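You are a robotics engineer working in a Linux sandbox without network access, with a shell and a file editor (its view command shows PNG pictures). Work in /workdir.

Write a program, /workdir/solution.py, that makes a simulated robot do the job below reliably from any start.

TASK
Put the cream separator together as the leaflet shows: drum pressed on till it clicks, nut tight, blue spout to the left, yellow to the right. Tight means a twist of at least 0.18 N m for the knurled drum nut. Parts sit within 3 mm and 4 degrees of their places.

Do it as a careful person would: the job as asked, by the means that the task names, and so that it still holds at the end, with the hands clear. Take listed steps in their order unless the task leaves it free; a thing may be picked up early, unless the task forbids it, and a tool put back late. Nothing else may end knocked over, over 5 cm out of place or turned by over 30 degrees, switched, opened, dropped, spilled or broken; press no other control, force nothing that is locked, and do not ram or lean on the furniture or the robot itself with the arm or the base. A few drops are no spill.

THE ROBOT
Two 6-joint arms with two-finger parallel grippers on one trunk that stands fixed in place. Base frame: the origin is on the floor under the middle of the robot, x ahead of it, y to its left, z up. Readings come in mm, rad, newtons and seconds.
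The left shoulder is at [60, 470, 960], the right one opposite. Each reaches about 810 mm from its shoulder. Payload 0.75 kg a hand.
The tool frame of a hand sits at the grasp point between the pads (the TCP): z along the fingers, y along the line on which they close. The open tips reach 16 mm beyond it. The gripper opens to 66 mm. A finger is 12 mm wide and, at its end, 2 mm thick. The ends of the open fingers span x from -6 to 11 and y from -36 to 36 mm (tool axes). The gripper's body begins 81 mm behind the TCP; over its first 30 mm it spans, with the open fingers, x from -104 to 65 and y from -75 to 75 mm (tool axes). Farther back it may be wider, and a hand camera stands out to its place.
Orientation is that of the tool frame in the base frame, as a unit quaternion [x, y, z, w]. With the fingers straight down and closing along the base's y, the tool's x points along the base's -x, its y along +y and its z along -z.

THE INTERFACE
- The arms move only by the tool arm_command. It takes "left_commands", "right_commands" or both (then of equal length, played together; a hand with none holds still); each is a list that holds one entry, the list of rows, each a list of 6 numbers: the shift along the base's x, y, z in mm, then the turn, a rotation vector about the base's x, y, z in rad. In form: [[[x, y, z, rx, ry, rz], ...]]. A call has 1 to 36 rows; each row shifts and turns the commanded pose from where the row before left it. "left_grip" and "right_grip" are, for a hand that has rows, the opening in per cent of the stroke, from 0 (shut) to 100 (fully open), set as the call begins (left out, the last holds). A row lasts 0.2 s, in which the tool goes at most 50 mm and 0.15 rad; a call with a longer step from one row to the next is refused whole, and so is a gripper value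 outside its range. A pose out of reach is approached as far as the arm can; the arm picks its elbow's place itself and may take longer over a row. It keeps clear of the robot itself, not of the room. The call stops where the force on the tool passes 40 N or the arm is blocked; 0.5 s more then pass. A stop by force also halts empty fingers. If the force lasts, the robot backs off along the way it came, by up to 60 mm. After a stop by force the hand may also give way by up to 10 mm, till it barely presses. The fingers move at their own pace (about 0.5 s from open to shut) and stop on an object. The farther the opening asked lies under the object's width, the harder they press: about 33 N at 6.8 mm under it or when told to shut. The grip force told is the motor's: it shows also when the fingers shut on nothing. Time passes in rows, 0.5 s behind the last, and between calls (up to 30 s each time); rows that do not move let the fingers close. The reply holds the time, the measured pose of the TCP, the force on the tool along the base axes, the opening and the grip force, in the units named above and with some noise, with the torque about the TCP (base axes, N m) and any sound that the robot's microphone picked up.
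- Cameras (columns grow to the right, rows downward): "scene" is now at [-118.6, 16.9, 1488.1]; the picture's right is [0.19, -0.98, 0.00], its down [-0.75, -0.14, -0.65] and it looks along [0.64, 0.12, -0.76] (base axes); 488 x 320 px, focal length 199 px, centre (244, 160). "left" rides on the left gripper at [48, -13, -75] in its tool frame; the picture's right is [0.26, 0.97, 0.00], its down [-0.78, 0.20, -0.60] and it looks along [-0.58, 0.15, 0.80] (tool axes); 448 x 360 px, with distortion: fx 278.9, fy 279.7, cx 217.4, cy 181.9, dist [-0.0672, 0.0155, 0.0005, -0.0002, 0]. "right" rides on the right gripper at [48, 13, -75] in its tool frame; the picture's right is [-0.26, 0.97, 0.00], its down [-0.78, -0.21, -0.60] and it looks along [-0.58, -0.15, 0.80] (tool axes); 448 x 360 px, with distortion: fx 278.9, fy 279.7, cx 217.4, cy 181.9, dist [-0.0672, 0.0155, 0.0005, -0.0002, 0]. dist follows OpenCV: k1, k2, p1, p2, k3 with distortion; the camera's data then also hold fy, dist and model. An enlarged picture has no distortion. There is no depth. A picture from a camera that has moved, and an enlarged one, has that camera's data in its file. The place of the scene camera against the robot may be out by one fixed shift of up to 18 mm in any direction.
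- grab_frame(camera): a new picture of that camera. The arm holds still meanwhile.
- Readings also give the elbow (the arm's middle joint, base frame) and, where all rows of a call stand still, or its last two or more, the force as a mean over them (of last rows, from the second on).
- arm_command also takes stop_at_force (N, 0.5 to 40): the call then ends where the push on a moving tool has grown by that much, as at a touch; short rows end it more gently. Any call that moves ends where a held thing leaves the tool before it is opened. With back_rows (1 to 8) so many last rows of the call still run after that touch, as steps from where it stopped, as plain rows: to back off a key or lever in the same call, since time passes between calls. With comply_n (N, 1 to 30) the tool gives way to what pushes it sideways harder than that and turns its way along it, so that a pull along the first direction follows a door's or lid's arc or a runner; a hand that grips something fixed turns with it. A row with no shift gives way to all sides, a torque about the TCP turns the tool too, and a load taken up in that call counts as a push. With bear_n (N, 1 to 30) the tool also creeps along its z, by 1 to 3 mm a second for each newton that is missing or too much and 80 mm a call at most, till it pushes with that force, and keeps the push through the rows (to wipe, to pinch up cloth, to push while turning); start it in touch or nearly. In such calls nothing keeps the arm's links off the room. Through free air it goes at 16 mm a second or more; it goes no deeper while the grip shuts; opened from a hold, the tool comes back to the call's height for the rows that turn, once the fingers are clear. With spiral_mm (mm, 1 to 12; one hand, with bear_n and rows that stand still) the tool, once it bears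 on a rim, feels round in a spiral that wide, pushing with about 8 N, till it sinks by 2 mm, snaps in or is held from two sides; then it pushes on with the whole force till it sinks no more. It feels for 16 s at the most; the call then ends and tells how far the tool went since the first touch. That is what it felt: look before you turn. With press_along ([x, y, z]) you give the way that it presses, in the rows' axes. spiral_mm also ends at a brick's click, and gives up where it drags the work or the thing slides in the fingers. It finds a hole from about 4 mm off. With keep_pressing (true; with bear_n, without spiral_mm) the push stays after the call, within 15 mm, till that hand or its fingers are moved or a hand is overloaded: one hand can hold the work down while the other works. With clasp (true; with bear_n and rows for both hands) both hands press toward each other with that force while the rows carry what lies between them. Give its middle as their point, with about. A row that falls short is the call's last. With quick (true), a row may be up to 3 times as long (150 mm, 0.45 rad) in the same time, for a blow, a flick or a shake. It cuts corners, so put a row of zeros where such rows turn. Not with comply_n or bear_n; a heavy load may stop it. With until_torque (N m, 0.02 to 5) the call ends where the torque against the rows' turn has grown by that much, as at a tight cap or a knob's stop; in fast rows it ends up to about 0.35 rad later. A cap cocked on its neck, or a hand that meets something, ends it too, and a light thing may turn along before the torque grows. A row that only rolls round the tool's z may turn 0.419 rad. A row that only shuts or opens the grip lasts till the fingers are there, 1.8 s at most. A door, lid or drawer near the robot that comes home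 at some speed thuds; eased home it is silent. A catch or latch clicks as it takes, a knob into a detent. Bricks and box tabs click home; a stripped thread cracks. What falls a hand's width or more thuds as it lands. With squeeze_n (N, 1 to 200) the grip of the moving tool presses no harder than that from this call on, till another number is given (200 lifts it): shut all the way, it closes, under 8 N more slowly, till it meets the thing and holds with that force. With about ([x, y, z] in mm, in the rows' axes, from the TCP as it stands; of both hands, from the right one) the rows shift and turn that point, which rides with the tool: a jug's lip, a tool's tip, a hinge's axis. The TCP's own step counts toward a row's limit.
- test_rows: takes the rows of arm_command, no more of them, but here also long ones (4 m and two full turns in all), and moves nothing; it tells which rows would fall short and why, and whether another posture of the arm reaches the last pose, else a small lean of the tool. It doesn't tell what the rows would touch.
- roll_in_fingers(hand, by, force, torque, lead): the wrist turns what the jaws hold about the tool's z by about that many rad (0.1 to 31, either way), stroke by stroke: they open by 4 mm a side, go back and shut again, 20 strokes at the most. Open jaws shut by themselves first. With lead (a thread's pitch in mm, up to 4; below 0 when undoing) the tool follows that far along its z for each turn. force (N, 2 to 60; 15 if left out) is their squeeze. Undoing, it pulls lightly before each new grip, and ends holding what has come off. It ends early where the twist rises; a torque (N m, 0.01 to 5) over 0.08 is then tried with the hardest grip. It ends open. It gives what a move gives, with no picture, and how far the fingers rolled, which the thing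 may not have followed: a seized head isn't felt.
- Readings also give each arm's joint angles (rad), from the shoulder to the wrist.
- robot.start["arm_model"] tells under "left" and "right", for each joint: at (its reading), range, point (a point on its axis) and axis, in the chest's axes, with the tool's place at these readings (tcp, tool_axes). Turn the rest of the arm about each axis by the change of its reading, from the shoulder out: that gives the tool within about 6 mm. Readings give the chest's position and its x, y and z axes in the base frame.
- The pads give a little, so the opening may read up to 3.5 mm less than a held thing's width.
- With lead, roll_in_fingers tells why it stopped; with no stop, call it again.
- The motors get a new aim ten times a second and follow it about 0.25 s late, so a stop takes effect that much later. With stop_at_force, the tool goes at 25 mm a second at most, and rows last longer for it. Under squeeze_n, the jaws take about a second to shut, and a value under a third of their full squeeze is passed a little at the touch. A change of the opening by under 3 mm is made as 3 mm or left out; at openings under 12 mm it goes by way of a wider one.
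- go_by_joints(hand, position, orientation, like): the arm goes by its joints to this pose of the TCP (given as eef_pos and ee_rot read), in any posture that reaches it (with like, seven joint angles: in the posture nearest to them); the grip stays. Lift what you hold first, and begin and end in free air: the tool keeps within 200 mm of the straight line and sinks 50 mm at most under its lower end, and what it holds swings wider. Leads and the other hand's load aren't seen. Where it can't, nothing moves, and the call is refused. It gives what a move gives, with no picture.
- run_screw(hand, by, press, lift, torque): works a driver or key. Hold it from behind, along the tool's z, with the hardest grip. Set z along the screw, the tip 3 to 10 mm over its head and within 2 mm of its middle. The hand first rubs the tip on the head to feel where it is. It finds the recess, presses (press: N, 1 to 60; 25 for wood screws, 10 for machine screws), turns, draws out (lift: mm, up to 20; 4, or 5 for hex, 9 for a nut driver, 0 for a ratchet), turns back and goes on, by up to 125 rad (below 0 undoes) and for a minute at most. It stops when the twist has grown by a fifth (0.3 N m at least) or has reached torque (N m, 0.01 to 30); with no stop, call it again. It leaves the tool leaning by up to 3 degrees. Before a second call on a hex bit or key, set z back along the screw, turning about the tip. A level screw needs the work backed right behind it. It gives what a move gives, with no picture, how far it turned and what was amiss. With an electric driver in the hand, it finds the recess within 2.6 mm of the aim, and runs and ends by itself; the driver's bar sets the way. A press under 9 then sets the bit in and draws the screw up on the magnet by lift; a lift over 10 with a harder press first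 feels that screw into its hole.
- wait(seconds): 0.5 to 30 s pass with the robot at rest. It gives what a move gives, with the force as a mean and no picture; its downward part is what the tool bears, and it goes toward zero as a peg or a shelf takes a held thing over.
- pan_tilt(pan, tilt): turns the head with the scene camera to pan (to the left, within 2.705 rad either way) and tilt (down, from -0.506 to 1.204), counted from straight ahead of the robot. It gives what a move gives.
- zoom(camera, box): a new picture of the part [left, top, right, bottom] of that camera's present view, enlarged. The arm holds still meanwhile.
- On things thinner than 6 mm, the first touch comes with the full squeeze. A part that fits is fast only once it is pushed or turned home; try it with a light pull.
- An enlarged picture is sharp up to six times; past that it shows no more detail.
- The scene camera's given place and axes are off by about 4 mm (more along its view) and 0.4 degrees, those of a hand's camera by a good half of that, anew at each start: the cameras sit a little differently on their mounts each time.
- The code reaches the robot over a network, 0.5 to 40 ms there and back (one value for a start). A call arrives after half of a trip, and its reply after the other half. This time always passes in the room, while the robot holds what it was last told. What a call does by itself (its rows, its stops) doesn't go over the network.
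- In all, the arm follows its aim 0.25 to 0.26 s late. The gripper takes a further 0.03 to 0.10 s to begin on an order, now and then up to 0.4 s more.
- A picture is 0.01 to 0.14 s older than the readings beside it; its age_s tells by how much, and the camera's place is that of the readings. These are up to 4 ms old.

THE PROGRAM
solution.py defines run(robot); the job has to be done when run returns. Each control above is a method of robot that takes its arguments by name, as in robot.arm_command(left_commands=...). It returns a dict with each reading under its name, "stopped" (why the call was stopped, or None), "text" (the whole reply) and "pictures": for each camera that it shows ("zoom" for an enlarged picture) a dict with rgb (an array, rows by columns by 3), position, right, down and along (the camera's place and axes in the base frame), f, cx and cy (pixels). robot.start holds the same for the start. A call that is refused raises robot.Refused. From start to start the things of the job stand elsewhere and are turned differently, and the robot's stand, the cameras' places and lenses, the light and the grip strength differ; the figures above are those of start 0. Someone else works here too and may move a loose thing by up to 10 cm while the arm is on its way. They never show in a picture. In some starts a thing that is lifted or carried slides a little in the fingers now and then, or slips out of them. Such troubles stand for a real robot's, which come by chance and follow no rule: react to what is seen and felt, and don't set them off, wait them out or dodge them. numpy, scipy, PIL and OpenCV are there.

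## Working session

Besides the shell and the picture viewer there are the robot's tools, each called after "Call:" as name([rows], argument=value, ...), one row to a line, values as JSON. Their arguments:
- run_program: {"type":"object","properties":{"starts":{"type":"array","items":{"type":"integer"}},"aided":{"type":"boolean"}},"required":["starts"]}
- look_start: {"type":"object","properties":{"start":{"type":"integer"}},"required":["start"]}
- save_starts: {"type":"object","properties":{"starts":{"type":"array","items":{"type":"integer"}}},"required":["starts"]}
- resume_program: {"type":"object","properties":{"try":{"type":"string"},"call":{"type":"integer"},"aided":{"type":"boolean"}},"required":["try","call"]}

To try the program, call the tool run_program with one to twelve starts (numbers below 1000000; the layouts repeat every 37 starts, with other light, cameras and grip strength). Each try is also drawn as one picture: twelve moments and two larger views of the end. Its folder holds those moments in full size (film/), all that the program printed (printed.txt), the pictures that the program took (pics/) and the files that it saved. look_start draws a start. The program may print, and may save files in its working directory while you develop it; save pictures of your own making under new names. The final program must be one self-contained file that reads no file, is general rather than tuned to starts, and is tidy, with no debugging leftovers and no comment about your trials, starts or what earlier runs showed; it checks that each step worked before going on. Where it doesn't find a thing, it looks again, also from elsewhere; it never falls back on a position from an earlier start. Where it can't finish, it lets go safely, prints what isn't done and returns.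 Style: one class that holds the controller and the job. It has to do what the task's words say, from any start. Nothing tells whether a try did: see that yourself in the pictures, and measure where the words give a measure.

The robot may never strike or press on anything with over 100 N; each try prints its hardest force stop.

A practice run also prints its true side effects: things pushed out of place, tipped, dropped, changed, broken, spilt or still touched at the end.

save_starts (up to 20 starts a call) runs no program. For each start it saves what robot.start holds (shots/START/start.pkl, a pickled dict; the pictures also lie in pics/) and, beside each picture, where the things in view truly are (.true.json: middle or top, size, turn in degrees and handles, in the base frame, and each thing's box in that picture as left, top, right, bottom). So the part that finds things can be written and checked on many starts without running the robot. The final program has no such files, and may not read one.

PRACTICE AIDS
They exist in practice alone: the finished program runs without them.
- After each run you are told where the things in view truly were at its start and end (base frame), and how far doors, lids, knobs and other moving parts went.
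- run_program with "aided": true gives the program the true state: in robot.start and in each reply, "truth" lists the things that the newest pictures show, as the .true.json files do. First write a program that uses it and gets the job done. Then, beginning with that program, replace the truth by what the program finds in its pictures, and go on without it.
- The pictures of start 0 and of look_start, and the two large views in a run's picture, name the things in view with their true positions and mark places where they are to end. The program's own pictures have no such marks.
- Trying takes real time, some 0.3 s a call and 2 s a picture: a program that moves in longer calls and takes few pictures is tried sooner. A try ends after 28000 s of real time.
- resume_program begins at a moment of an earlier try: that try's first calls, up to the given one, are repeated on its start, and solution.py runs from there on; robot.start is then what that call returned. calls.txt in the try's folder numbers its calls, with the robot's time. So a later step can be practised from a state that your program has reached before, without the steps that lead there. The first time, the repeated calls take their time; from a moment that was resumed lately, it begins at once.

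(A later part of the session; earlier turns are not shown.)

```bash
cd /workdir && cat src/a_head.py src/d_consts.py src/e_state.py
```

```text
"""Puts the cream separator together, guided by the head camera and both hand cameras.

Lengths are in mm, angles in rad, poses are 4 x 4 matrices. One filter holds everything that is
uncertain (camera errors, arm errors, the poses of the parts) and is fed by matching the outlines
of the parts' shapes against the edges in the pictures.
"""
import functools
import itertools
from types import SimpleNamespace as Record

import cv2
import numpy as np
from numpy.linalg import inv, norm
from scipy.spatial import ConvexHull, cKDTree
from scipy.spatial.transform import Rotation

PI = np.pi
UP = np.array([0.0, 0.0, 1.0])


# ---------------------------------------------------------------- poses

def frame(shift=(0, 0, 0), turn=(0, 0, 0)):
    pose = np.eye(4)
    pose[:3, :3] = cv2.Rodrigues(np.array(turn, float))[0]
    pose[:3, 3] = shift
    return pose


def twist(step):
    return frame(step[:3], step[3:])


def untwist(pose):
    return np.r_[pose[:3, 3], Rotation.from_matrix(pose[:3, :3]).as_rotvec()]


def about(axis, angle):
    """Turns about a coordinate axis, for one angle or an array of them."""
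    i, j = (axis + 1) % 3, (axis + 2) % 3
    pose = np.zeros(np.shape(angle) + (4, 4))
    pose[..., axis, axis] = pose[..., 3, 3] = 1
    pose[..., i, i] = pose[..., j, j] = np.cos(angle)
    pose[..., j, i] = np.sin(angle)
    pose[..., i, j] = -np.sin(angle)
    return pose


def moved(pose, points):
    return points @ pose[:3, :3].T + pose[:3, 3]


def raised(pose, height):
    return frame(height * UP) @ pose


def unit(vectors):
    return vectors / (norm(vectors, axis=-1, keepdims=True) + 1e-12)


def lean(pose):
    return np.arccos(np.clip(pose[2, 2], -1, 1))


def yaw(pose):
    return np.arctan2(pose[1, 0], pose[0, 0])


def turned_like(pose, other):
    """A pose turned about its own z as far as another one is."""
    return pose @ about(2, yaw(inv(pose) @ other))


def tool_pointing(heading, tilt):
    """The tool turned to a heading and tilted outward from straight down, closing level."""
    return about(2, heading) @ about(1, PI - tilt)


# ---------------------------------------------------------------- the arms

SHOULDERS = {"left": (60, 470, 960), "right": (60, -470, 960)}
OTHER = {"left": "right", "right": "left"}
SIDE = {"left": 1, "right": -1}
UPPER_ARM, FOREARM, WRIST_TO_TCP, ELBOW_BEND = 305.9, 300.0, 199.7, 0.1964
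FLANGE = frame((WRIST_TO_TCP, 0, 0), (0, PI / 2, 0))
JOINT_AXES = (2, 1, 1, 0, 1, 2)
JOINT_LOW = np.array([-2.0, -1.5, 0.42, -2.6, 0.2, -2.7])
JOINT_HIGH = np.array([2.0, 1.2, 2.8, 2.6, 2.1, 2.7])
JOINT_GIVE = np.array([2.8, 2.8, 2.8, 12, 10, 10]) / 1000      # rad per N m
JOINT_PLAY = np.array([4.3, 4, 7, 2.5, 2, 4.5]) / 1000         # rad that friction holds back
STROKE = 66.0
TRUNK_FRONT, TRUNK_TOP = 190.0, 850.0


def link_frames(q):
    """The frames of the six links in the shoulder's axes; the last is the tool's."""
    waist = about(2, q[0])
    upper = waist @ about(1, q[1] + ELBOW_BEND - PI / 2)
    fore = upper @ frame((UPPER_ARM, 0, 0), (0, q[2] - ELBOW_BEND, 0))
    roll = fore @ frame((FOREARM, 0, 0), (q[3], 0, 0))
    pitch = roll @ about(1, q[4])
    return [waist, upper, fore, roll, pitch, pitch @ about(0, q[5]) @ FLANGE]


def joint_angles(tool):
    """Joint angles for tool poses in the shoulder's axes; out of reach gives a straight elbow."""
    wrist = tool[..., :3, 3] - WRIST_TO_TCP * tool[..., :3, 2]
    span = norm(wrist, axis=-1)
    rise = np.arcsin(wrist[..., 2] / span)
    waist = np.arctan2(wrist[..., 1], wrist[..., 0])
    inner, outer = (np.arccos(np.clip((a * a + span ** 2 - b * b) / (2 * a * span), -1, 1))
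                    for a, b in ((UPPER_ARM, FOREARM), (FOREARM, UPPER_ARM)))
    rest = about(1, rise - outer) @ about(2, -waist) @ tool @ inv(FLANGE)
    return np.stack([waist, PI / 2 - ELBOW_BEND - rise - inner, inner + outer + ELBOW_BEND,
                     np.arctan2(rest[..., 1, 0], -rest[..., 2, 0]),
                     np.arccos(np.clip(rest[..., 0, 0], -1, 1)),
                     np.arctan2(rest[..., 0, 1], rest[..., 0, 2])], -1)


def joint_torques(links, point, force, first=6):
    """What a force (N) at a point does to the first so many joints, in N m."""
    axes = np.array([link[:3, k] for link, k in zip(links, JOINT_AXES)])
    arms = point - np.array([link[:3, 3] for link in links])
    return (np.cross(arms, force) * axes).sum(1) * (np.arange(6) < first) / 1000


def weight_torques(links):
    masses = ((0.8, 1, (153, 0, 0)), (0.9, 2, (180, 0, 0)), (0.7, 5, (-8, 0, -115)))
    return sum(joint_torques(links, moved(links[k], np.array(centre)), -9.81 * mass * UP, k + 1)
               for mass, k, centre in masses)


def bearing(hand, pose):
    """The heading from a hand's shoulder to a pose."""
    return np.arctan2(*(pose[:2, 3] - SHOULDERS[hand][:2])[::-1])


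def within_range(q, slack=0.0):
    return ((q > JOINT_LOW - slack) & (q < JOINT_HIGH + slack)).all(-1)


def strain(q):
    """How awkward postures are; infinite beyond the joints' ranges."""
    stretch = (q[..., 1] - 1.1) / 0.05, (0.95 - q[..., 2]) / 0.3, (0.56 - q[..., 2]) / 0.06, (0.6 - q[..., 4]) / 0.3
    cost = (np.maximum(0, stretch) ** 2).sum(0) + 0.5 * q[..., 3] ** 2 + 0.15 * q[..., 5] ** 2
    return np.where(within_range(q), cost, np.inf)


# ---------------------------------------------------------------- the job

# The parts in the leaflet's order, each with the height of its foot over the motor's when it is on.
SEATS = {"drum": 106.5, "cone": 122.0, "cover": 118.0, "nut": 162.0, "blue spout": 112.0, "yellow spout": 138.0,
         "chamber": 164.0, "float": 180.0, "bowl": 200.0, "stopper": 208.2}
GUIDES = {"cone": "drum", "cover": "drum", "nut": "drum", "yellow spout": "blue spout", "chamber": "yellow spout",
          "float": "chamber", "bowl": "chamber", "stopper": "bowl"}     # what centres a part, if not the motor
HEADINGS = {"blue spout": PI, "yellow spout": 0.0, "stopper": PI / 2}
# How far over its seat a part first meets a close fit.
GATES = {"drum": 18, "cone": 24, "cover": 16, "nut": 3, "blue spout": 14, "yellow spout": 7, "chamber": 7,
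         "float": 4, "bowl": 6, "stopper": 18}
# Where round parts are held: distance of the place from the axis, its width, the opening for it,
# the height of the fingers' lowest point and of the place's top, and what speaks against it.
HOLDS = {"drum": [(0, 13.8, 34, 37, 55.7, 0)], "cone": [(0, 21.6, 40, 22.5, 34, 0)],
         "cover": [(0, 34.6, 53, 30.5, 43, 0)], "nut": [(0, 28.8, 46, 2.5, 11, 0)],
         "blue spout": [(58.5, 3, 22, 15, 32, 0)],
         "yellow spout": [(0, 50.2, 65, 13, 22.2, 0), (58.5, 3, 24, 15, 32, 0.5)],
         "chamber": [(58.6, 3, 26, 22, 42.3, 0)],
         "float": [(0, 43.2, 57, 9, 16, 0), (0, 8, 22, 20.2, 23.1, 6)], "bowl": [(90, 3.8, 30, 57, 83.5, 0)]}
WALL_BEARING = ((0, 0.5, 0.8), (-4.5, 2.4, -1.0))      # by the tool's tilt, how far ahead of the TCP a wall is gripped
TIGHT_FITS = {"drum": 2.5, "stopper": 15.0}     # parts that have to be pressed home, from how far over their seats
FLOAT_DROP = 4.0                        # how far the float may fall where the fingers can't follow it
THREAD, PITCH = 10.7, 1.75              # how far the nut is screwed down, in all and with each turn
TIGHT = 0.21                            # N m
LIGHT_GRIP, FIRM_GRIP = 8, 200          # limits for the squeeze, N
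HOLD_DOWN = 22.0                        # N
RIM_PLACE = (-42, 0, 118.1)             # midway between where the open fingers lie on the motor's rim
LABEL_WIDTH = 1.05                      # the angle that the label spans on the motor
SQUEEZES = {"cone": 4}                  # N, for parts that give in a hard grip
BY_SIZE = ("bowl", "yellow spout", "blue spout", "chamber", "drum", "cover", "cone", "float", "nut", "stopper")
SPOUTS = ("blue spout", "yellow spout")
WIDE = (*SPOUTS, "chamber", "bowl")
STACK = list(SEATS)[4:]                 # the parts that sit loosely on each other
LYING = [about(0, 1.63), about(0, 1.41) @ about(2, PI / 2)]      # the stopper, its handle flat or on end
TIPPED = {"drum": [1.96], "cone": [1.99], "cover": [1.88], "nut": [PI / 2], "float": [PI / 2]}
PROPPED = (0.25, 0.5)                   # how a part may lean when it has fallen on another one
DIRECT = 11.0                           # the cost up to which a part goes to its seat in one move
FIT = (2.2, 2.0, 2.8, 2.5)              # what a seated part may be off: mm sideways and upward, lean and turn
OFF_AXIS = {"bowl": 1.4, "stopper": 3.0}        # the stopper has no play in the bowl, so that has to be well centred
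TURNS = about(2, np.radians(np.arange(0, 360, 10)))
PARKED = {hand: np.array([0.25 * side, -0.55, 1.95, 0, 1.6, 0]) for hand, side in SIDE.items()}
# Ways out of a narrow place: how far up, and how far back toward the shoulder.
EXITS = ((0, 0), (25, 0), (50, 0), (50, 40), (90, 0), (90, 50), (90, 110), (140, 0), (140, 70), (140, 150), (200, 0),
         (200, 100), (200, 200), (270, 120), (30, 100))
MAP_CORNER, MAP_CELL, MAP_SHAPE = np.array([0.0, -900.0]), 2.0, (520, 900)

SCENE_ERROR = (12, 12, 12, 0.008, 0.008, 0.008)
ARM_ERRORS = {"joints": (0.025, 0.025, 0.025, 0.06, 0.06, 0.06), "base": (15, 15, 12, 0.01, 0.01, 0.01),
              "mount": (2.5, 2.5, 2.5, 0.004, 0.004, 0.004), "slack": (0.6, 0.6, 0.6, 0.003, 0.003, 0.003)}
# Log colours against the board's: brightness, red over blue, green over both.
COLOURS = {"motor": (0.32, -0.42, -0.05), "drum": (-0.24, -0.46, -0.06), "cone": (-0.48, -0.55, 0.31),
           "cover": (-0.2, -0.4, -0.06), "nut": (-0.22, 0.41, 0.13), "blue spout": (-0.33, -1.11, -0.07),
           "yellow spout": (-0.24, 0.41, 0.24), "chamber": (0.23, -0.41, -0.04), "float": (0.44, -0.5, -0.07),
           "bowl": (-0.12, -0.55, -0.07), "stopper": (-0.7, -0.6, -0.07), "leaflet": (0.2, -0.5, -0.06)}
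MATCHED, WELL_MATCHED = 0.4, 0.55       # share of an outline that lies on edges
# How far a part may have shifted and turned unseen: at rest, and in the hand (tool axes).
RESTING = (0.5, 0.5, 0.2, 0.004, 0.004, 0.004)
NUDGED = (6.0, 6.0, 2.0, 0.03, 0.03, 0.08)
MISJUDGED = (6.0, 6.0, 6.0, 0.03, 0.03, 0.08)
RELEASED = (1.0, 1.0, 2.5, 0.02, 0.02, 0.0)
GRIPPED = (2.0, 0.4, 2.0, 0.015, 0.04, 0.015)
HELD = (0.3, 0.1, 0.3, 0.003, 0.01, 0.003)
SLIPPED = (4.0, 0.5, 4.0, 0.04, 0.15, 0.04)
SLID = (12.0, 0.5, 12.0, 0.04, 0.3, 0.04)
DROPPED = (10.0, 10.0, 6.0, 0.15, 0.15, 0.1)
SCREWED = (0.1, 0.1, 0.6, 0.003, 0.003, 0.0)
CREPT = (0.3, 0.3, 0.0, 0.0, 0.0, 0.0)  # the motor, on the board
SHEAR = 0.5                             # a part of the stack, on the one under it


class Stuck(Exception):
    """The job can't go on."""


def round_grips(name):
    for radius, width, opening, floor, top, cost in HOLDS[name]:
        for tilt in np.radians(np.arange(0, 70 if radius else 115, 7.5)):
            pad = moved(tool_pointing(0, tilt), PAD)
            touching = pad[pad[:, 2] < pad[:, 2].min() + top - floor]
            middle = np.interp(tilt, *WALL_BEARING) if radius else touching[:, 0].mean()
            for side in {radius, -radius}:
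                tools = TURNS @ frame((-middle, side, floor - pad[:, 2].min())) @ tool_pointing(0, tilt)
                yield Record(tools=tools, ready=tools, width=width, opening=opening, wall=radius, slewed=False,
                             cost=cost + 1.5 * tilt ** 2)


def stopper_grips():
    """Across the handle, along it, or by the stem. From a slewed hand the stopper turns into the grip."""
    places = [((0, 0, 96), 12, 36 + 0.4 * abs(slew), 0, slew, abs(slew) / 5) for slew in range(-48, 49, 8)]
    places += [((-14, 0, 96), 12, 26 + 0.2 * abs(slew), 0, slew, 3 + abs(slew) / 5) for slew in range(-48, 49, 6)]
    places += [((0, 0, 96), 44, 64, 90 + turn, 0, 0.5 + abs(turn) / 6) for turn in (0, -14, 14, -25, 25)]
    places += [((0, 0, height), 9, 26, turn, 0, 3) for height in (70, 52, 34) for turn in range(0, 180, 15)]
    for (place, width, opening, turn, slew, cost), depth in itertools.product(places, (8, 3.5)):
        for tilt in np.radians(np.arange(0, 100, 5) if place[2] > 90 else np.arange(45, 136, 7.5)):
            tools, ready = (about(2, np.radians([turn, turn + 180])) @ frame(place) @ tool_pointing(heading, tilt)
                            @ frame((-3.5, 0, depth - 16)) for heading in (0, np.radians(slew)))
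            yield Record(tools=tools, ready=ready, width=width, opening=opening, wall=0, slewed=slew != 0,
                         cost=cost + 0.5 * tilt ** 2 + (depth < 8))


def tube_grips(name):
    """Across the end of a spout's tube, to turn it where it sits."""
    body = SHAPES[name][1]
    end = moved(body.place, (body.profile[-1, 1] - 9) * UP)
    for tilt, roll in itertools.product(np.radians(np.arange(20, 80, 10)), np.radians(np.arange(-45, 46, 15))):
        tools = frame(end, (0, roll, 0)) @ tool_pointing(PI / 2, tilt) @ TURNS[::18] @ frame((-3, 0, -4))
        yield Record(tools=tools, ready=tools, width=18.6, opening=38, wall=0, slewed=False,
                     cost=(tilt - 1) ** 2 + 3 * roll ** 2)


@functools.lru_cache(maxsize=None)
def grips_of(name, covered=False):
    """The kinds of grip on a part: tool poses in its axes at several turns, ready to shut and when shut."""
    if covered and name in SPOUTS:
        return list(tube_grips(name))
    return [kind for kind in (stopper_grips() if name == "stopper" else round_grips(name))
            if kind.wall or not touches("left", kind.tools[0], kind.width + 6, DENSE[name])]


def map_cells(points):
    cells = ((points[:, :2] - MAP_CORNER) / MAP_CELL).astype(int).clip(0, np.subtract(MAP_SHAPE, 1))
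    return cells[:, 0], cells[:, 1]


class Assembler:
    """The controller and the job."""

    def __init__(self, robot):
        self.robot = robot
        self.random = np.random.default_rng(0)
        keys = ["scene", *itertools.product(SIDE, ARM_ERRORS), *SHAPES]
        self.slot = {key: slice(6 * i, 6 * i + 6) for i, key in enumerate(keys)}
        self.state = np.zeros(6 * len(keys))
        self.cov = np.diag(np.r_[SCENE_ERROR, np.tile(np.ravel(list(ARM_ERRORS.values())), 2),
                                 np.zeros(6 * len(SHAPES))] ** 2)
        self.anchor = {}        # part -> (frame that its error counts in, its pose in that frame)
        self.held = {}          # part -> hand
        self.seated = []        # parts that ride with the motor
        self.facing = 0.0       # how far the separator's left and right are turned from the robot's
        self.handled = set()    # parts that may have fallen over
        self.move = None        # the move during which a hand grips something
        self.clicks = 0
        self.read(robot.start)
        self.looked_from = dict(self.q)
        self.plain = {}         # camera -> (a plain picture, the camera's place on what carries it)
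        for hand in SIDE:
            pic = picture(hand, robot.start["pictures"][hand])
            self.plain[hand] = pic, inv(self.reading[hand]) @ pic.given
        self.aim = {hand: self.command_for(hand, self.q[hand]) for hand in SIDE}
        self.trim = {hand: np.zeros(6) for hand in SIDE}
        self.opening = {hand: self.now[hand + "_gripper_width"] for hand in SIDE}

    # ------------------------------------------------------------ what is believed

    def read(self, reply):
        self.now = reply
        self.clicks += any(sound in str(reply.get("heard")) for sound in ("snap", "click"))
        self.reading = {hand: frame(reply[hand + "_eef_pos"],
                                    Rotation.from_quat(reply[hand + "_ee_rot"]).as_rotvec()) for hand in SIDE}
        self.q = {hand: joint_angles(inv(frame(SHOULDERS[hand])) @ self.reading[hand]) for hand in SIDE}

    def error(self, key, state=None):
        return (self.state if state is None else state)[self.slot[key]]

    def links(self, hand, q=None, state=None):
        """The true poses of an arm's links at the given joint readings."""
        base = frame(SHOULDERS[hand]) @ twist(self.error((hand, "base"), state))
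        links = [base @ link for link in link_frames(
            (self.q[hand] if q is None else q) + self.error((hand, "joints"), state))]
        return links[:5] + [links[5] @ twist(self.error((hand, "slack"), state))]

    def tool(self, hand, state=None):
        return self.links(hand, state=state)[5]

    def solve(self, hand, tools):
        """The joint readings at which the tool truly has the given poses."""
        base = frame(SHOULDERS[hand]) @ twist(self.error((hand, "base")))
        q = joint_angles(inv(base) @ tools @ inv(twist(self.error((hand, "slack")))))
        q[..., 2] = np.where(q[..., 2] < ELBOW_BEND + 0.1, 0, q[..., 2])
        return q - self.error((hand, "joints"))

    def camera(self, pic, state=None):
        if pic.camera == "scene":
            return pic.given @ twist(self.error("scene", state))
        return (self.tool(pic.camera, state) @ inv(self.reading[pic.camera]) @ pic.given
                @ twist(self.error((pic.camera, "mount"), state)))

    def pose(self, name, state=None):
        pivot, rest = self.anchor[name]
        carrier = (self.tool(self.held[name], state) if name in self.held
                   else self.pose("motor", state) if name in self.seated else np.eye(4))
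        return carrier @ pivot @ twist(self.error(name, state)) @ rest

    def assume(self, name, pose, spread, hand=None):
        """Begins a new belief about a part: resting, or riding with a hand (spread in tool axes)."""
        self.forget(name)
        if hand:
            self.held[name] = hand
            self.anchor[name] = np.eye(4), inv(self.tool(hand)) @ pose
        else:
            pivot = frame(moved(pose, SHAPES[name][0].centre))
            self.anchor[name] = pivot, inv(pivot) @ pose
        self.cov[self.slot[name], self.slot[name]] = np.diag(np.square(spread))

    def count_as_seated(self, name, pose=None):
        pose = inv(self.pose("motor")) @ (self.pose(name) if pose is None else pose)
        if name in WIDE:
            pose = frame((*pose[:2, 3], SEATS[name]), (0, 0, yaw(pose)))
        self.assume(name, pose, RESTING)
        self.seated.append(name)

    def covered(self, name):
        """Whether another part has been set on this one."""
        return any(GUIDES.get(other) == name for other in self.seated)

    def forget(self, name):
        self.seated = [other for other in self.seated if other != name]
        self.held.pop(name, None)
        self.anchor.pop(name, None)
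        self.state[self.slot[name]] = self.cov[self.slot[name]] = self.cov[:, self.slot[name]] = 0

    def arm_bodies(self, hand, q=None, width=None):
        """The bodies of an arm with their poses, the two fingers first."""
        links = self.links(hand, q)
        half = (self.now[hand + "_gripper_width"] if width is None else width) / 2
        fingers = [(FINGER, links[5] @ np.diag([1, side, 1, 1]) @ frame((0, half, 0))) for side in (1, -1)]
        return (fingers + [(body, links[5]) for body in PALM + [CAMERA_CASE[hand]]]
                + [(ARM_LINK, links[1]), (ARM_LINK, links[2])])

    def obstacles(self, pic, state=None):
        """Everything that may hide something from a picture's camera."""
        found = [entry for name in self.anchor if name != "board"
                 for entry in as_obstacles(SHAPES[name], self.pose(name, state))]
        for hand in SIDE:
            shift = np.eye(4) if state is None else self.tool(hand, state) @ inv(self.tool(hand))
            bodies = self.arm_bodies(hand)[:2 if hand == pic.camera else None]
            found += [(body, inv(shift @ pose), 2.5 if body is FINGER else 5.0) for body, pose in bodies]
        return found
```

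```bash
cd /workdir && cat src/k_job.py
```

```text
    # ------------------------------------------------------------ handling parts

    def tool_for(self, name, pose):
        """The tool pose that brings a held part to a pose."""
        return pose @ inv(self.pose(name)) @ self.tool(self.held[name])

    def misfit(self, name, pose):
        """How far a part is from a pose: sideways and upward in mm, leaning and turned in degrees."""
        between = inv(pose) @ self.pose(name)
        turn = abs(yaw(between)) if name in SPOUTS else 0
        return np.array([norm(between[:2, 3]), abs(between[2, 3]), np.degrees(lean(between)), np.degrees(turn)])

    def holds(self, move):
        return max(move.kind.width - 4.5, 0.9) < self.now[move.hand + "_gripper_width"] < move.kind.width + 3

    def way_out(self, move, tool):
        part = moved(self.pose(move.name), DENSE[move.name]) if move.name in self.anchor else np.zeros((1, 3))
        return self.way_in(move.hand, tool, move.kind, self.terrain(without=move.name), part)

    def withdraw(self, move):
        """Draws the open hand back from a part."""
        tool = self.tool(move.hand)
        ways = [self.way_out(move, tool)] + [frame(35 * unit(upward * UP - tool[:3, 2])) @ tool
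                                             for upward in (100, 3, 0.6, 0)]
        if not any(way is not None and self.slide(move.hand, way) for way in ways):
            self.park(move.hand)

    def approach(self, move):
        """Brings the open hand to the planned grip, by sight; fails if the part isn't where it was."""
        name, hand = move.name, move.hand
        self.park(OTHER[hand])
        outside = self.way_out(move, move.start @ move.tool)
        if outside is None or not self.travel(hand, self.solve(hand, outside), move.kind.opening):
            return False
        outside = inv(move.start) @ outside
        for share in (0.65, 1.0):
            if not self.look(name, [hand], RESTING, NUDGED, MISJUDGED):
                self.forget(name)
                return False
            if self.misfit(name, move.start)[0] > 9:
                return False
            self.slide(hand, self.pose(name) @ outside @ twist(share * untwist(inv(outside) @ move.tool)))
        self.look(name, [hand], RESTING)
        return self.settle(hand, self.pose(name) @ move.tool)

    def take(self, move):
        """Grips a part; tells whether the hand holds it."""
        name, hand = move.name, move.hand
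        self.handled.add(name)
        for _ in range(2):
            if self.grip(hand, 0, squeeze_n=SQUEEZES.get(name, FIRM_GRIP)) < move.kind.width + 3:
                break
        if not self.holds(move):
            return False
        self.assume(name, self.tool(hand) @ inv(move.hold), GRIPPED, hand)
        move.start = self.pose(name)
        if move.kind.wall:
            self.loosen_turn(name, move.hold[:3, 3], 0.04)
        return True

    def sidestep(self, move):
        """The shortest level shift that takes a gripped part out from under a spout or the bowl, if it is there."""
        def roofed(shift, margin):
            return any((heights[map_cells(points + shift + margin * way)] > points[:, 2] + 25).any() for way in ways)

        hand, tool, ways = move.hand, self.tool(move.hand), TURNS[::2, :3, 0]
        points = np.vstack([moved(move.start, SPARSE[move.name]), moved(tool, self.hand_points(hand, move.kind.width))])
        heights = self.terrain(hand, move.name).narrow
        if not roofed(0, 1):
            return None
        others = cKDTree(np.vstack([moved(self.pose(name), DENSE[name]) for name in self.anchor
                                    if name not in (move.name, "board")]))
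        for distance, way in itertools.product(range(10, 110, 10), ways):
            stops = [points + share * distance * way + 3 * UP for share in (0.25, 0.5, 0.75, 1)]
            if not roofed(distance * way, 7) and self.line(hand, tool, frame(distance * way) @ tool) and all(
                    others.query(stop)[0].min() > 4 and (stop[:, 2] > self.ground(stop)).all() for stop in stops):
                return frame(distance * way)
        return None

    def lift(self, move):
        """Lifts a gripped part clear; tells whether it came along."""
        aside = self.sidestep(move)
        if aside is not None:
            tool, move.start = raised(self.tool(move.hand), 3), aside @ move.start
            self.settle(move.hand, tool, 2.0, 1.5)
            self.settle(move.hand, aside @ tool, 2.0, 2.5)
        rise = self.hover_height(move.name, move.start, self.terrain(without=move.name))
        self.slide(move.hand, raised(self.tool(move.hand), rise))
        return self.holds(move) and self.look(move.name, [move.hand], HELD, SLIPPED, SLID)

    def sight(self, move, *spreads):
        """Measures a part near its goal; on the separator, together with the parts that are on already."""
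        more = self.stack_pictures(["scene", OTHER[move.hand]]) if move.final else []
        return self.look(move.name, ["scene", *SIDE] if move.watched else ["scene", move.hand], *spreads,
                         around=moved(move.goal, SPARSE[move.name]), more=more)

    def check(self, move):
        """Measures a held part against its goal; tells whether the hand still has it."""
        return self.holds(move) and self.sight(move, HELD, SLIPPED, SLID)

    def target(self, move):
        """The goal of a move, which on the separator follows what was last seen of that."""
        if move.final:
            move.goal[:2, 3] = self.seat(move.name)[:2, 3]
        return move.goal

    def align(self, move, height, near):
        """Brings the held part to within some mm of the line over its goal, by sight."""
        for _ in range(4):
            tool = self.tool_for(move.name, raised(self.target(move), height))
            if move.name == "stopper" and self.line(move.hand, self.tool(move.hand), tool) is None:
                move.goal = turned_like(move.goal, self.pose(move.name))        # it has swivelled in the grip
            self.settle(move.hand, self.tool_for(move.name, raised(move.goal, height)), near, 2.5)
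            if not self.check(move):
                return False
            misfit = self.misfit(move.name, raised(self.target(move), height)) / (near + 0.3, 4, 1.8, 1.5)
            if misfit.max() < 1:
                break
        return misfit.max() < 2.5

    def bring(self, move):
        """Carries a held part to just over its goal."""
        name, hand = move.name, move.hand
        rise = self.hover_height(name, move.goal, self.terrain(without=name))
        for _ in range(2):
            if self.travel(hand, self.solve(hand, self.tool_for(name, raised(move.goal, rise)))):
                break
            if not self.holds(move):
                return False
        else:
            return False
        if move.watched:
            self.watch(OTHER[hand], name)
        if not move.final:
            return self.align(move, rise, 4.0)
        if name == "stopper":
            self.look("bowl", ["scene", *SIDE], RESTING, NUDGED)
        return rise < GATES[name] + 13 or self.align(move, rise, 2.0)

    def gap(self, move):
        """How far a held part is over its goal."""
        return self.pose(move.name)[2, 3] - move.goal[2, 3]

    def lower(self, move):
        """Lowers a held part gently on to its goal; tells whether it got there, or into its tight fit."""
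        loose = move.name in (*WIDE, "float")
        for push in (2, 6) if loose else (4, 9):
            self.slide(move.hand, self.tool_for(move.name, self.target(move)), 5.0, push=push, learn=False)
            if not self.check(move):
                return False
            if self.gap(move) < (TIGHT_FITS.get(move.name, 2.0) if move.final and not loose else 3.2):
                return True
        return False

    def press(self, move):
        """Pushes a held part into its tight fit, harder and harder, until it clicks or is seen to be home."""
        name, hand, offset = move.name, move.hand, np.zeros(3)
        for push in range(12, 62, 6):
            before, tool = self.gap(move), self.tool_for(name, self.target(move))
            self.slide(hand, frame(offset) @ tool, push=push, learn=False)
            offset[:2] += 0.7 * (tool - self.tool(hand))[:2, 3]
            hardest = self.now["stopped"] or self.now[hand + "_contact_force"][2] > 34
            if name == "drum":
                home = self.clicks > 0
            else:
                home = self.check(move) and self.gap(move) < 2.0 and (hardest or self.gap(move) > before - 0.8)
            if home or hardest or not self.holds(move):
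                break
        return home

    def off_axis(self, name):
        return (self.pose(name) - self.pose("motor"))[:2, 3]

    def nested_under(self, name):
        """The parts that a seated one draws along, once their play is used up."""
        return [] if name == "float" else [lower for lower in WIDE if SEATS[lower] < SEATS[name] and lower in self.seated]

    def shift(self, move, place):
        """Moves a held part sideways in its seat."""
        pose = raised(move.goal, self.gap(move) / 2)
        pose[:2, 3] = place
        self.settle(move.hand, self.tool_for(move.name, pose), 0.7, 2.5)

    def finish(self, move):
        """Presses a lowered part home if it fits tightly, takes the push off and centres it and those under it."""
        home = move.name not in TIGHT_FITS or self.press(move)
        self.slide(move.hand, self.tool_for(move.name, raised(move.goal, self.gap(move))), learn=False)
        for lower in self.nested_under(move.name):
            for limit in (2.3, 1.5, 1.5, 1.5, 1.5):
                if norm(self.off_axis(lower)) < limit or not self.holds(move):
                    break
                self.shift(move, self.pose(move.name)[:2, 3] - self.off_axis(lower))
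                self.check(move)
        self.shift(move, self.target(move)[:2, 3])
        return home

    def insert(self, move):
        """Fits a held part into its seat, lifting it and aiming anew if it jams."""
        self.clicks = 0
        for attempt in range(3):
            if attempt:
                self.slide(move.hand, raised(self.tool(move.hand), 8))
            if not self.align(move, GATES[move.name] + 5, 0.8):
                break
            if self.lower(move):
                return self.finish(move)
            if not self.holds(move):
                break
        return False

    def entered(self, name):
        """Whether a part stands in its seat or is on the way down into it."""
        limits = (4, TIGHT_FITS[name] + 3, 5) if name in TIGHT_FITS else (4, *FIT[1:3])
        return self.covered(name) or (self.misfit(name, self.rest(name))[:3] < limits).all()

    def sits(self, name, leeway):
        """Whether a part stands well in its seat, with the stack within a leeway of the motor's axis."""
        return ((self.misfit(name, self.rest(name)) < FIT).all() and norm(self.off_axis(name)) < leeway
                and all(norm(self.off_axis(lower)) < max(leeway, 2.6) for lower in self.nested_under(name)))

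    def put_back(self, move):
        """Returns a held part to where it was taken."""
        name, hand = move.name, move.hand
        move.goal, move.final = move.start, False
        rise = self.hover_height(name, move.goal, self.terrain(without=name))
        for tool in (self.tool_for(name, move.goal), move.goal @ move.hold):
            if self.holds(move) and self.travel(hand, self.solve(hand, raised(tool, rise))):
                self.slide(hand, tool, 5.0, push=3, learn=False)
                self.slide(hand, self.tool(hand), learn=False)
                return

    def release(self, move):
        """Lets go of whatever the hand grips, and draws it back."""
        name, hand, opening = move.name, move.hand, move.kind.opening
        if name in self.held and self.holds(move):
            self.assume(name, self.pose(name), RELEASED)
            self.loosen_turn(name, np.zeros(3), 0.0 if name in ROUND else 0.02)
        else:
            self.forget(name)
        for _ in range(3):
            if self.grip(hand, opening, squeeze_n=FIRM_GRIP) > opening - 4:
                break
            self.grip(hand, 0, squeeze_n=SQUEEZES.get(name, FIRM_GRIP))     # the fingertips are caught under a rim
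            self.settle(hand, raised(self.tool(hand), 3.5), 2.0, 1.0)
        self.withdraw(move)

    def transfer(self, move):
        """Carries out a planned move; whether or not that works, the hand ends empty."""
        name = move.name
        if not self.approach(move):
            return False
        self.move = move
        if move.final and self.entered(name):
            if name not in SPOUTS:
                move.goal = turned_like(move.goal, move.start)
            self.watch(OTHER[move.hand], name)
            done = self.take(move) and self.check(move) and self.finish(move)
        elif self.take(move):
            done = self.lift(move) and self.bring(move) and (self.insert(move) if move.final else self.lower(move))
        else:
            done = move.final = False
        if not done and name in self.held and self.holds(move) and not self.entered(name):
            self.put_back(move)
        self.release(move)
        self.move = None
        return self.follow_up(move) and done

    def follow_up(self, move):
        """Measures a part that has left the hand; one that got lost may have fallen on the separator."""
        if move.name in self.anchor and self.sight(move, RESTING, NUDGED):
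            return True
        if move.final:
            self.assume(move.name, self.rest(move.name), RELEASED)
            if self.sight(move, RESTING, NUDGED, DROPPED) > WELL_MATCHED:
                return True
        self.forget(move.name)
        return False

    def put_on(self, name):
        """Sets a part on the separator, by way of the board if it has to be taken anew."""
        limit, failures, leeway = DIRECT, 0, OFF_AXIS.get(name, 2.0)
        for _ in range(10):
            self.take_stock()
            move = self.plan(name, limit, whim=2.0 * failures) if name in self.anchor else None
            if move is None and name in self.anchor and self.sits(name, 3.0):
                return self.count_as_seated(name)
            if move is None and self.search_for(name, self.overview()):
                move = self.plan(name, limit)
            if move is None:
                raise Stuck(f"no hand can bring the {name} to its place" if name in self.anchor
                            else f"the {name} was not found")
            if not self.transfer(move):
                failures += 1
            elif not move.final:
                limit = move.cost + 5
            elif self.sits(name, leeway):
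                return self.count_as_seated(name)
            else:
                leeway += 0.4
        raise Stuck(f"the {name} could not be seated")

    def free_stopper(self):
        """Moves the stopper aside if the finished stack would bar the way to it."""
        self.take_stock()
        if "stopper" in self.anchor:
            stack = [moved(self.seat(name), DENSE[name]) for name in list(SEATS)[len(self.seated):-1]]
            late = self.plan("stopper", DIRECT, stack, stack)
            if late is None or late.cost > DIRECT + 6:
                early = self.plan("stopper", 0, (), stack)
                if early and (late is None or early.cost + 6 < late.cost):
                    self.transfer(early)

    # ------------------------------------------------------------ the nut

    def rim_holds(self, hand):
        """Tool poses, in the motor's axes, that lay the open fingers on its rim; the best come first."""
        motor, terrain, found = self.pose("motor"), self.terrain(hand, without="motor"), []
        points = self.hand_points(hand, STROKE)
        for swing, tilt in itertools.product(np.radians(np.arange(-10, 61, 10)), np.radians(np.arange(40, 66, 5))):
            tool = (about(2, bearing(hand, motor) - SIDE[hand] * swing) @ frame(RIM_PLACE) @ tool_pointing(0, tilt)
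                    @ frame(-FINGER_UNDERSIDE))
            low, high = (self.solve(hand, raised(motor @ tool, rise)) for rise in (0, 30))
            if max(strain(low), strain(high)) < np.inf and self.clearance(hand, low, points, terrain.narrow) > 4:
                found.append((strain(low) - 2.5 * swing + 8 * (tilt - 0.95) ** 2, tool))
        return [tool for _, tool in sorted(found, key=lambda entry: entry[0])]

    def hold_down(self, hand):
        """Presses the motor on to the board, so that it doesn't turn with the nut; tells whether that worked."""
        for tool in self.rim_holds(hand)[:4]:
            if self.travel(hand, self.solve(hand, raised(self.pose("motor") @ tool, 30)), STROKE):
                self.look("motor", [hand], CREPT)
                self.settle(hand, raised(self.pose("motor") @ tool, 12), 1.2, 2.5)
                for push in (HOLD_DOWN / 3, HOLD_DOWN):
                    self.slide(hand, self.pose("motor") @ tool, 5.0, push=push, learn=False)
                return True
        return False

    def widest_stroke(self, hands):
        """The hand, the grip and the headings, clockwise, that turn the nut farthest in one go."""
        seat, found = self.seat("nut"), []
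        terrains = {hand: self.terrain(hand, without="nut") for hand in hands}
        for hand, kind in itertools.product(hands, grips_of("nut")[4:10]):
            points, terrain = self.hand_points(hand, kind.opening)[::3], terrains[hand]
            headings = bearing(hand, seat) + np.radians(np.arange(90, -91, -5))
            low, high = (self.solve(hand, frame(seat[:3, 3] + rise * UP) @ about(2, headings) @ kind.tools[0])
                         for rise in (0, 12))
            good = [max(strain(a), strain(b)) < 4.5 and self.clearance(hand, a, points, terrain.narrow) > 0
                    for a, b in zip(low, high)]
            runs = [[i for i, _ in run] for fine, run in itertools.groupby(enumerate(good), lambda e: e[1]) if fine]
            found += [Record(name="nut", hand=hand, kind=kind, headings=headings[run]) for run in runs if len(run) > 6]
        return max(found, key=lambda stroke: len(stroke.headings) - stroke.kind.cost, default=None)

    def arc(self, stroke, rise=1.5):
        """Joint angles that take a hand round the nut."""
        place = frame(self.pose("nut")[:3, 3] + rise * UP)
        return self.solve(stroke.hand, place @ about(2, stroke.headings) @ stroke.kind.tools[0])

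    def go_round(self, stroke, index):
        """Takes the open hand round the nut to one of the stroke's headings."""
        arc = self.arc(stroke)
        here = np.argmin(norm(arc - self.q[stroke.hand], axis=1))
        self.drive(stroke.hand, arc[np.linspace(here, index, abs(index - here) + 1).round().astype(int)])

    def sight_nut(self, hand):
        """Measures the nut and the drum under it; tells whether they were seen."""
        self.loosen("motor", CREPT)
        return any(self.look("nut", cameras, SCREWED, around=moved(self.pose("cover"), SPARSE["cover"]))
                   for cameras in ([hand], ["scene", *SIDE]))

    def thread_left(self):
        return self.pose("nut")[2, 3] - self.seat("nut")[2, 3]

    def turn_nut(self, stroke, marks, squeeze, push):
        """Grips the nut and turns it from one heading on to others; gives the most twist felt at them, or None."""
        hand, felt = stroke.hand, []
        self.go_round(stroke, marks[0])
        if not self.sight_nut(hand):
            return None
        self.settle(hand, self.links(hand, self.arc(stroke)[marks[0]])[5], 1.2, 1.8)
        self.grip(hand, 0, squeeze_n=squeeze)
        for first, last in zip(marks, marks[1:]):
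            if not (self.holds(stroke)
                    and self.drive(hand, self.arc(stroke, 0.0)[first + 1:last + 1], push=push, learn=False)):
                felt = None
                break
            felt.append(self.now[hand + "_moment"][2])
        self.grip(hand, stroke.kind.opening)
        return felt and max(felt)

    def screw_down(self, stroke):
        """Runs the nut down with a light grip and, near its seat, tries a firm one; tells whether it is tight."""
        last, frictions = len(stroke.headings) - 1, []
        marks = range(max(last // 2 - 3, 0), min(last // 2 + 3, last) + 1, 2)
        for index in marks:
            self.go_round(stroke, index)
            frictions.append(self.now[stroke.hand + "_moment"][2])
        descent = PITCH * np.ptp(stroke.headings) / (2 * PI)
        for _ in range(int((1.3 * self.thread_left() + 2) / descent)):
            if self.turn_nut(stroke, (0, last), LIGHT_GRIP, 0) is None:
                break
            if self.thread_left() < 2.6 and all(
                    (self.turn_nut(stroke, marks, FIRM_GRIP, 2) or 0) - max(frictions[1:]) > TIGHT for _ in range(2)):
                return True
        return False

    def tighten(self):
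        """Screws the nut tight with one hand while the other holds the motor down."""
        for _ in range(10):
            self.park_both()
            self.take_stock()
            self.look("nut", ["scene"], (0, 0, 2, 0, 0, 0))
            stroke, tight = self.widest_stroke(SIDE), False
            if stroke and self.hold_down(OTHER[stroke.hand]):
                stroke = self.widest_stroke([stroke.hand])
            if stroke is None:
                raise Stuck("no hand can turn the nut")
            hand, middle = stroke.hand, len(stroke.headings) // 2
            outside = self.way_out(stroke, self.links(hand, self.arc(stroke)[middle])[5])
            if outside is not None and self.travel(hand, self.solve(hand, outside), stroke.kind.opening):
                if self.sight_nut(hand) and self.slide(hand, self.links(hand, self.arc(stroke)[middle])[5]):
                    tight = self.screw_down(stroke)
                    self.go_round(stroke, middle)
                self.withdraw(stroke)
            if tight:
                self.park_both()
                return self.take_stock()
        raise Stuck("the nut could not be made tight")

    # ------------------------------------------------------------ the whole job

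    def inspect(self, leeway):
        """Measures the outside of the stack from all sides; gives the parts that aren't well in their places."""
        for hand, name in zip(SIDE, SPOUTS):
            self.watch(hand, name)
        more = self.stack_pictures(["scene", *SIDE])
        seen = {name: self.look(name, ["scene", *SIDE], RESTING, NUDGED, more=more) for name in (*WIDE, "stopper")}
        return [name for name in seen if not (seen[name] and self.sits(name, leeway))]

    def readjust(self, name, whim):
        """Takes a part of the finished stack and moves it back, with those that ride on it."""
        move = self.plan(name, np.inf, whim=whim)
        if move:
            riders = {rider: inv(self.pose(name)) @ self.pose(rider) for rider in STACK[STACK.index(name):]}
            self.transfer(move)
            pose = self.pose(name) if name in self.anchor else move.start
            for rider, relative in riders.items():
                self.count_as_seated(rider, pose @ relative)

    def put_right(self):
        """Moves back what has shifted or turned in the finished stack, from the bottom up."""
        for attempt in range(7):
            faulty = self.inspect(2.0 + 0.12 * attempt)
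            if not faulty or attempt == 6:
                break
            self.readjust("bowl" if faulty[0] == "chamber" else faulty[0], attempt / 2)
        for name in faulty:
            if (self.misfit(name, self.seat(name)) > (3, 3, 4, 4)).any() or norm(self.off_axis(name)) > 3:
                raise Stuck(f"the {name} has shifted from its place")

    def run(self):
        try:
            self.survey()
            for name in SEATS:
                if name in ("drum", "blue spout"):
                    self.free_stopper()
                self.put_on(name)
                if name == "nut":
                    self.tighten()
                    heading = self.motor_heading()
                    self.facing = heading - np.clip(heading / 2, -0.03, 0.03)
            self.put_right()
            print("The separator is put together.")
        except (Stuck, self.robot.Refused) as trouble:
            print(f"Not done: {trouble}. Still loose: {', '.join(n for n in SEATS if n not in self.seated) or 'none'}.")
            if self.move:
                if self.move.name in self.held:
                    self.put_back(self.move)
                self.release(self.move)
        self.park_both()


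def run(robot):
    Assembler(robot).run()
```

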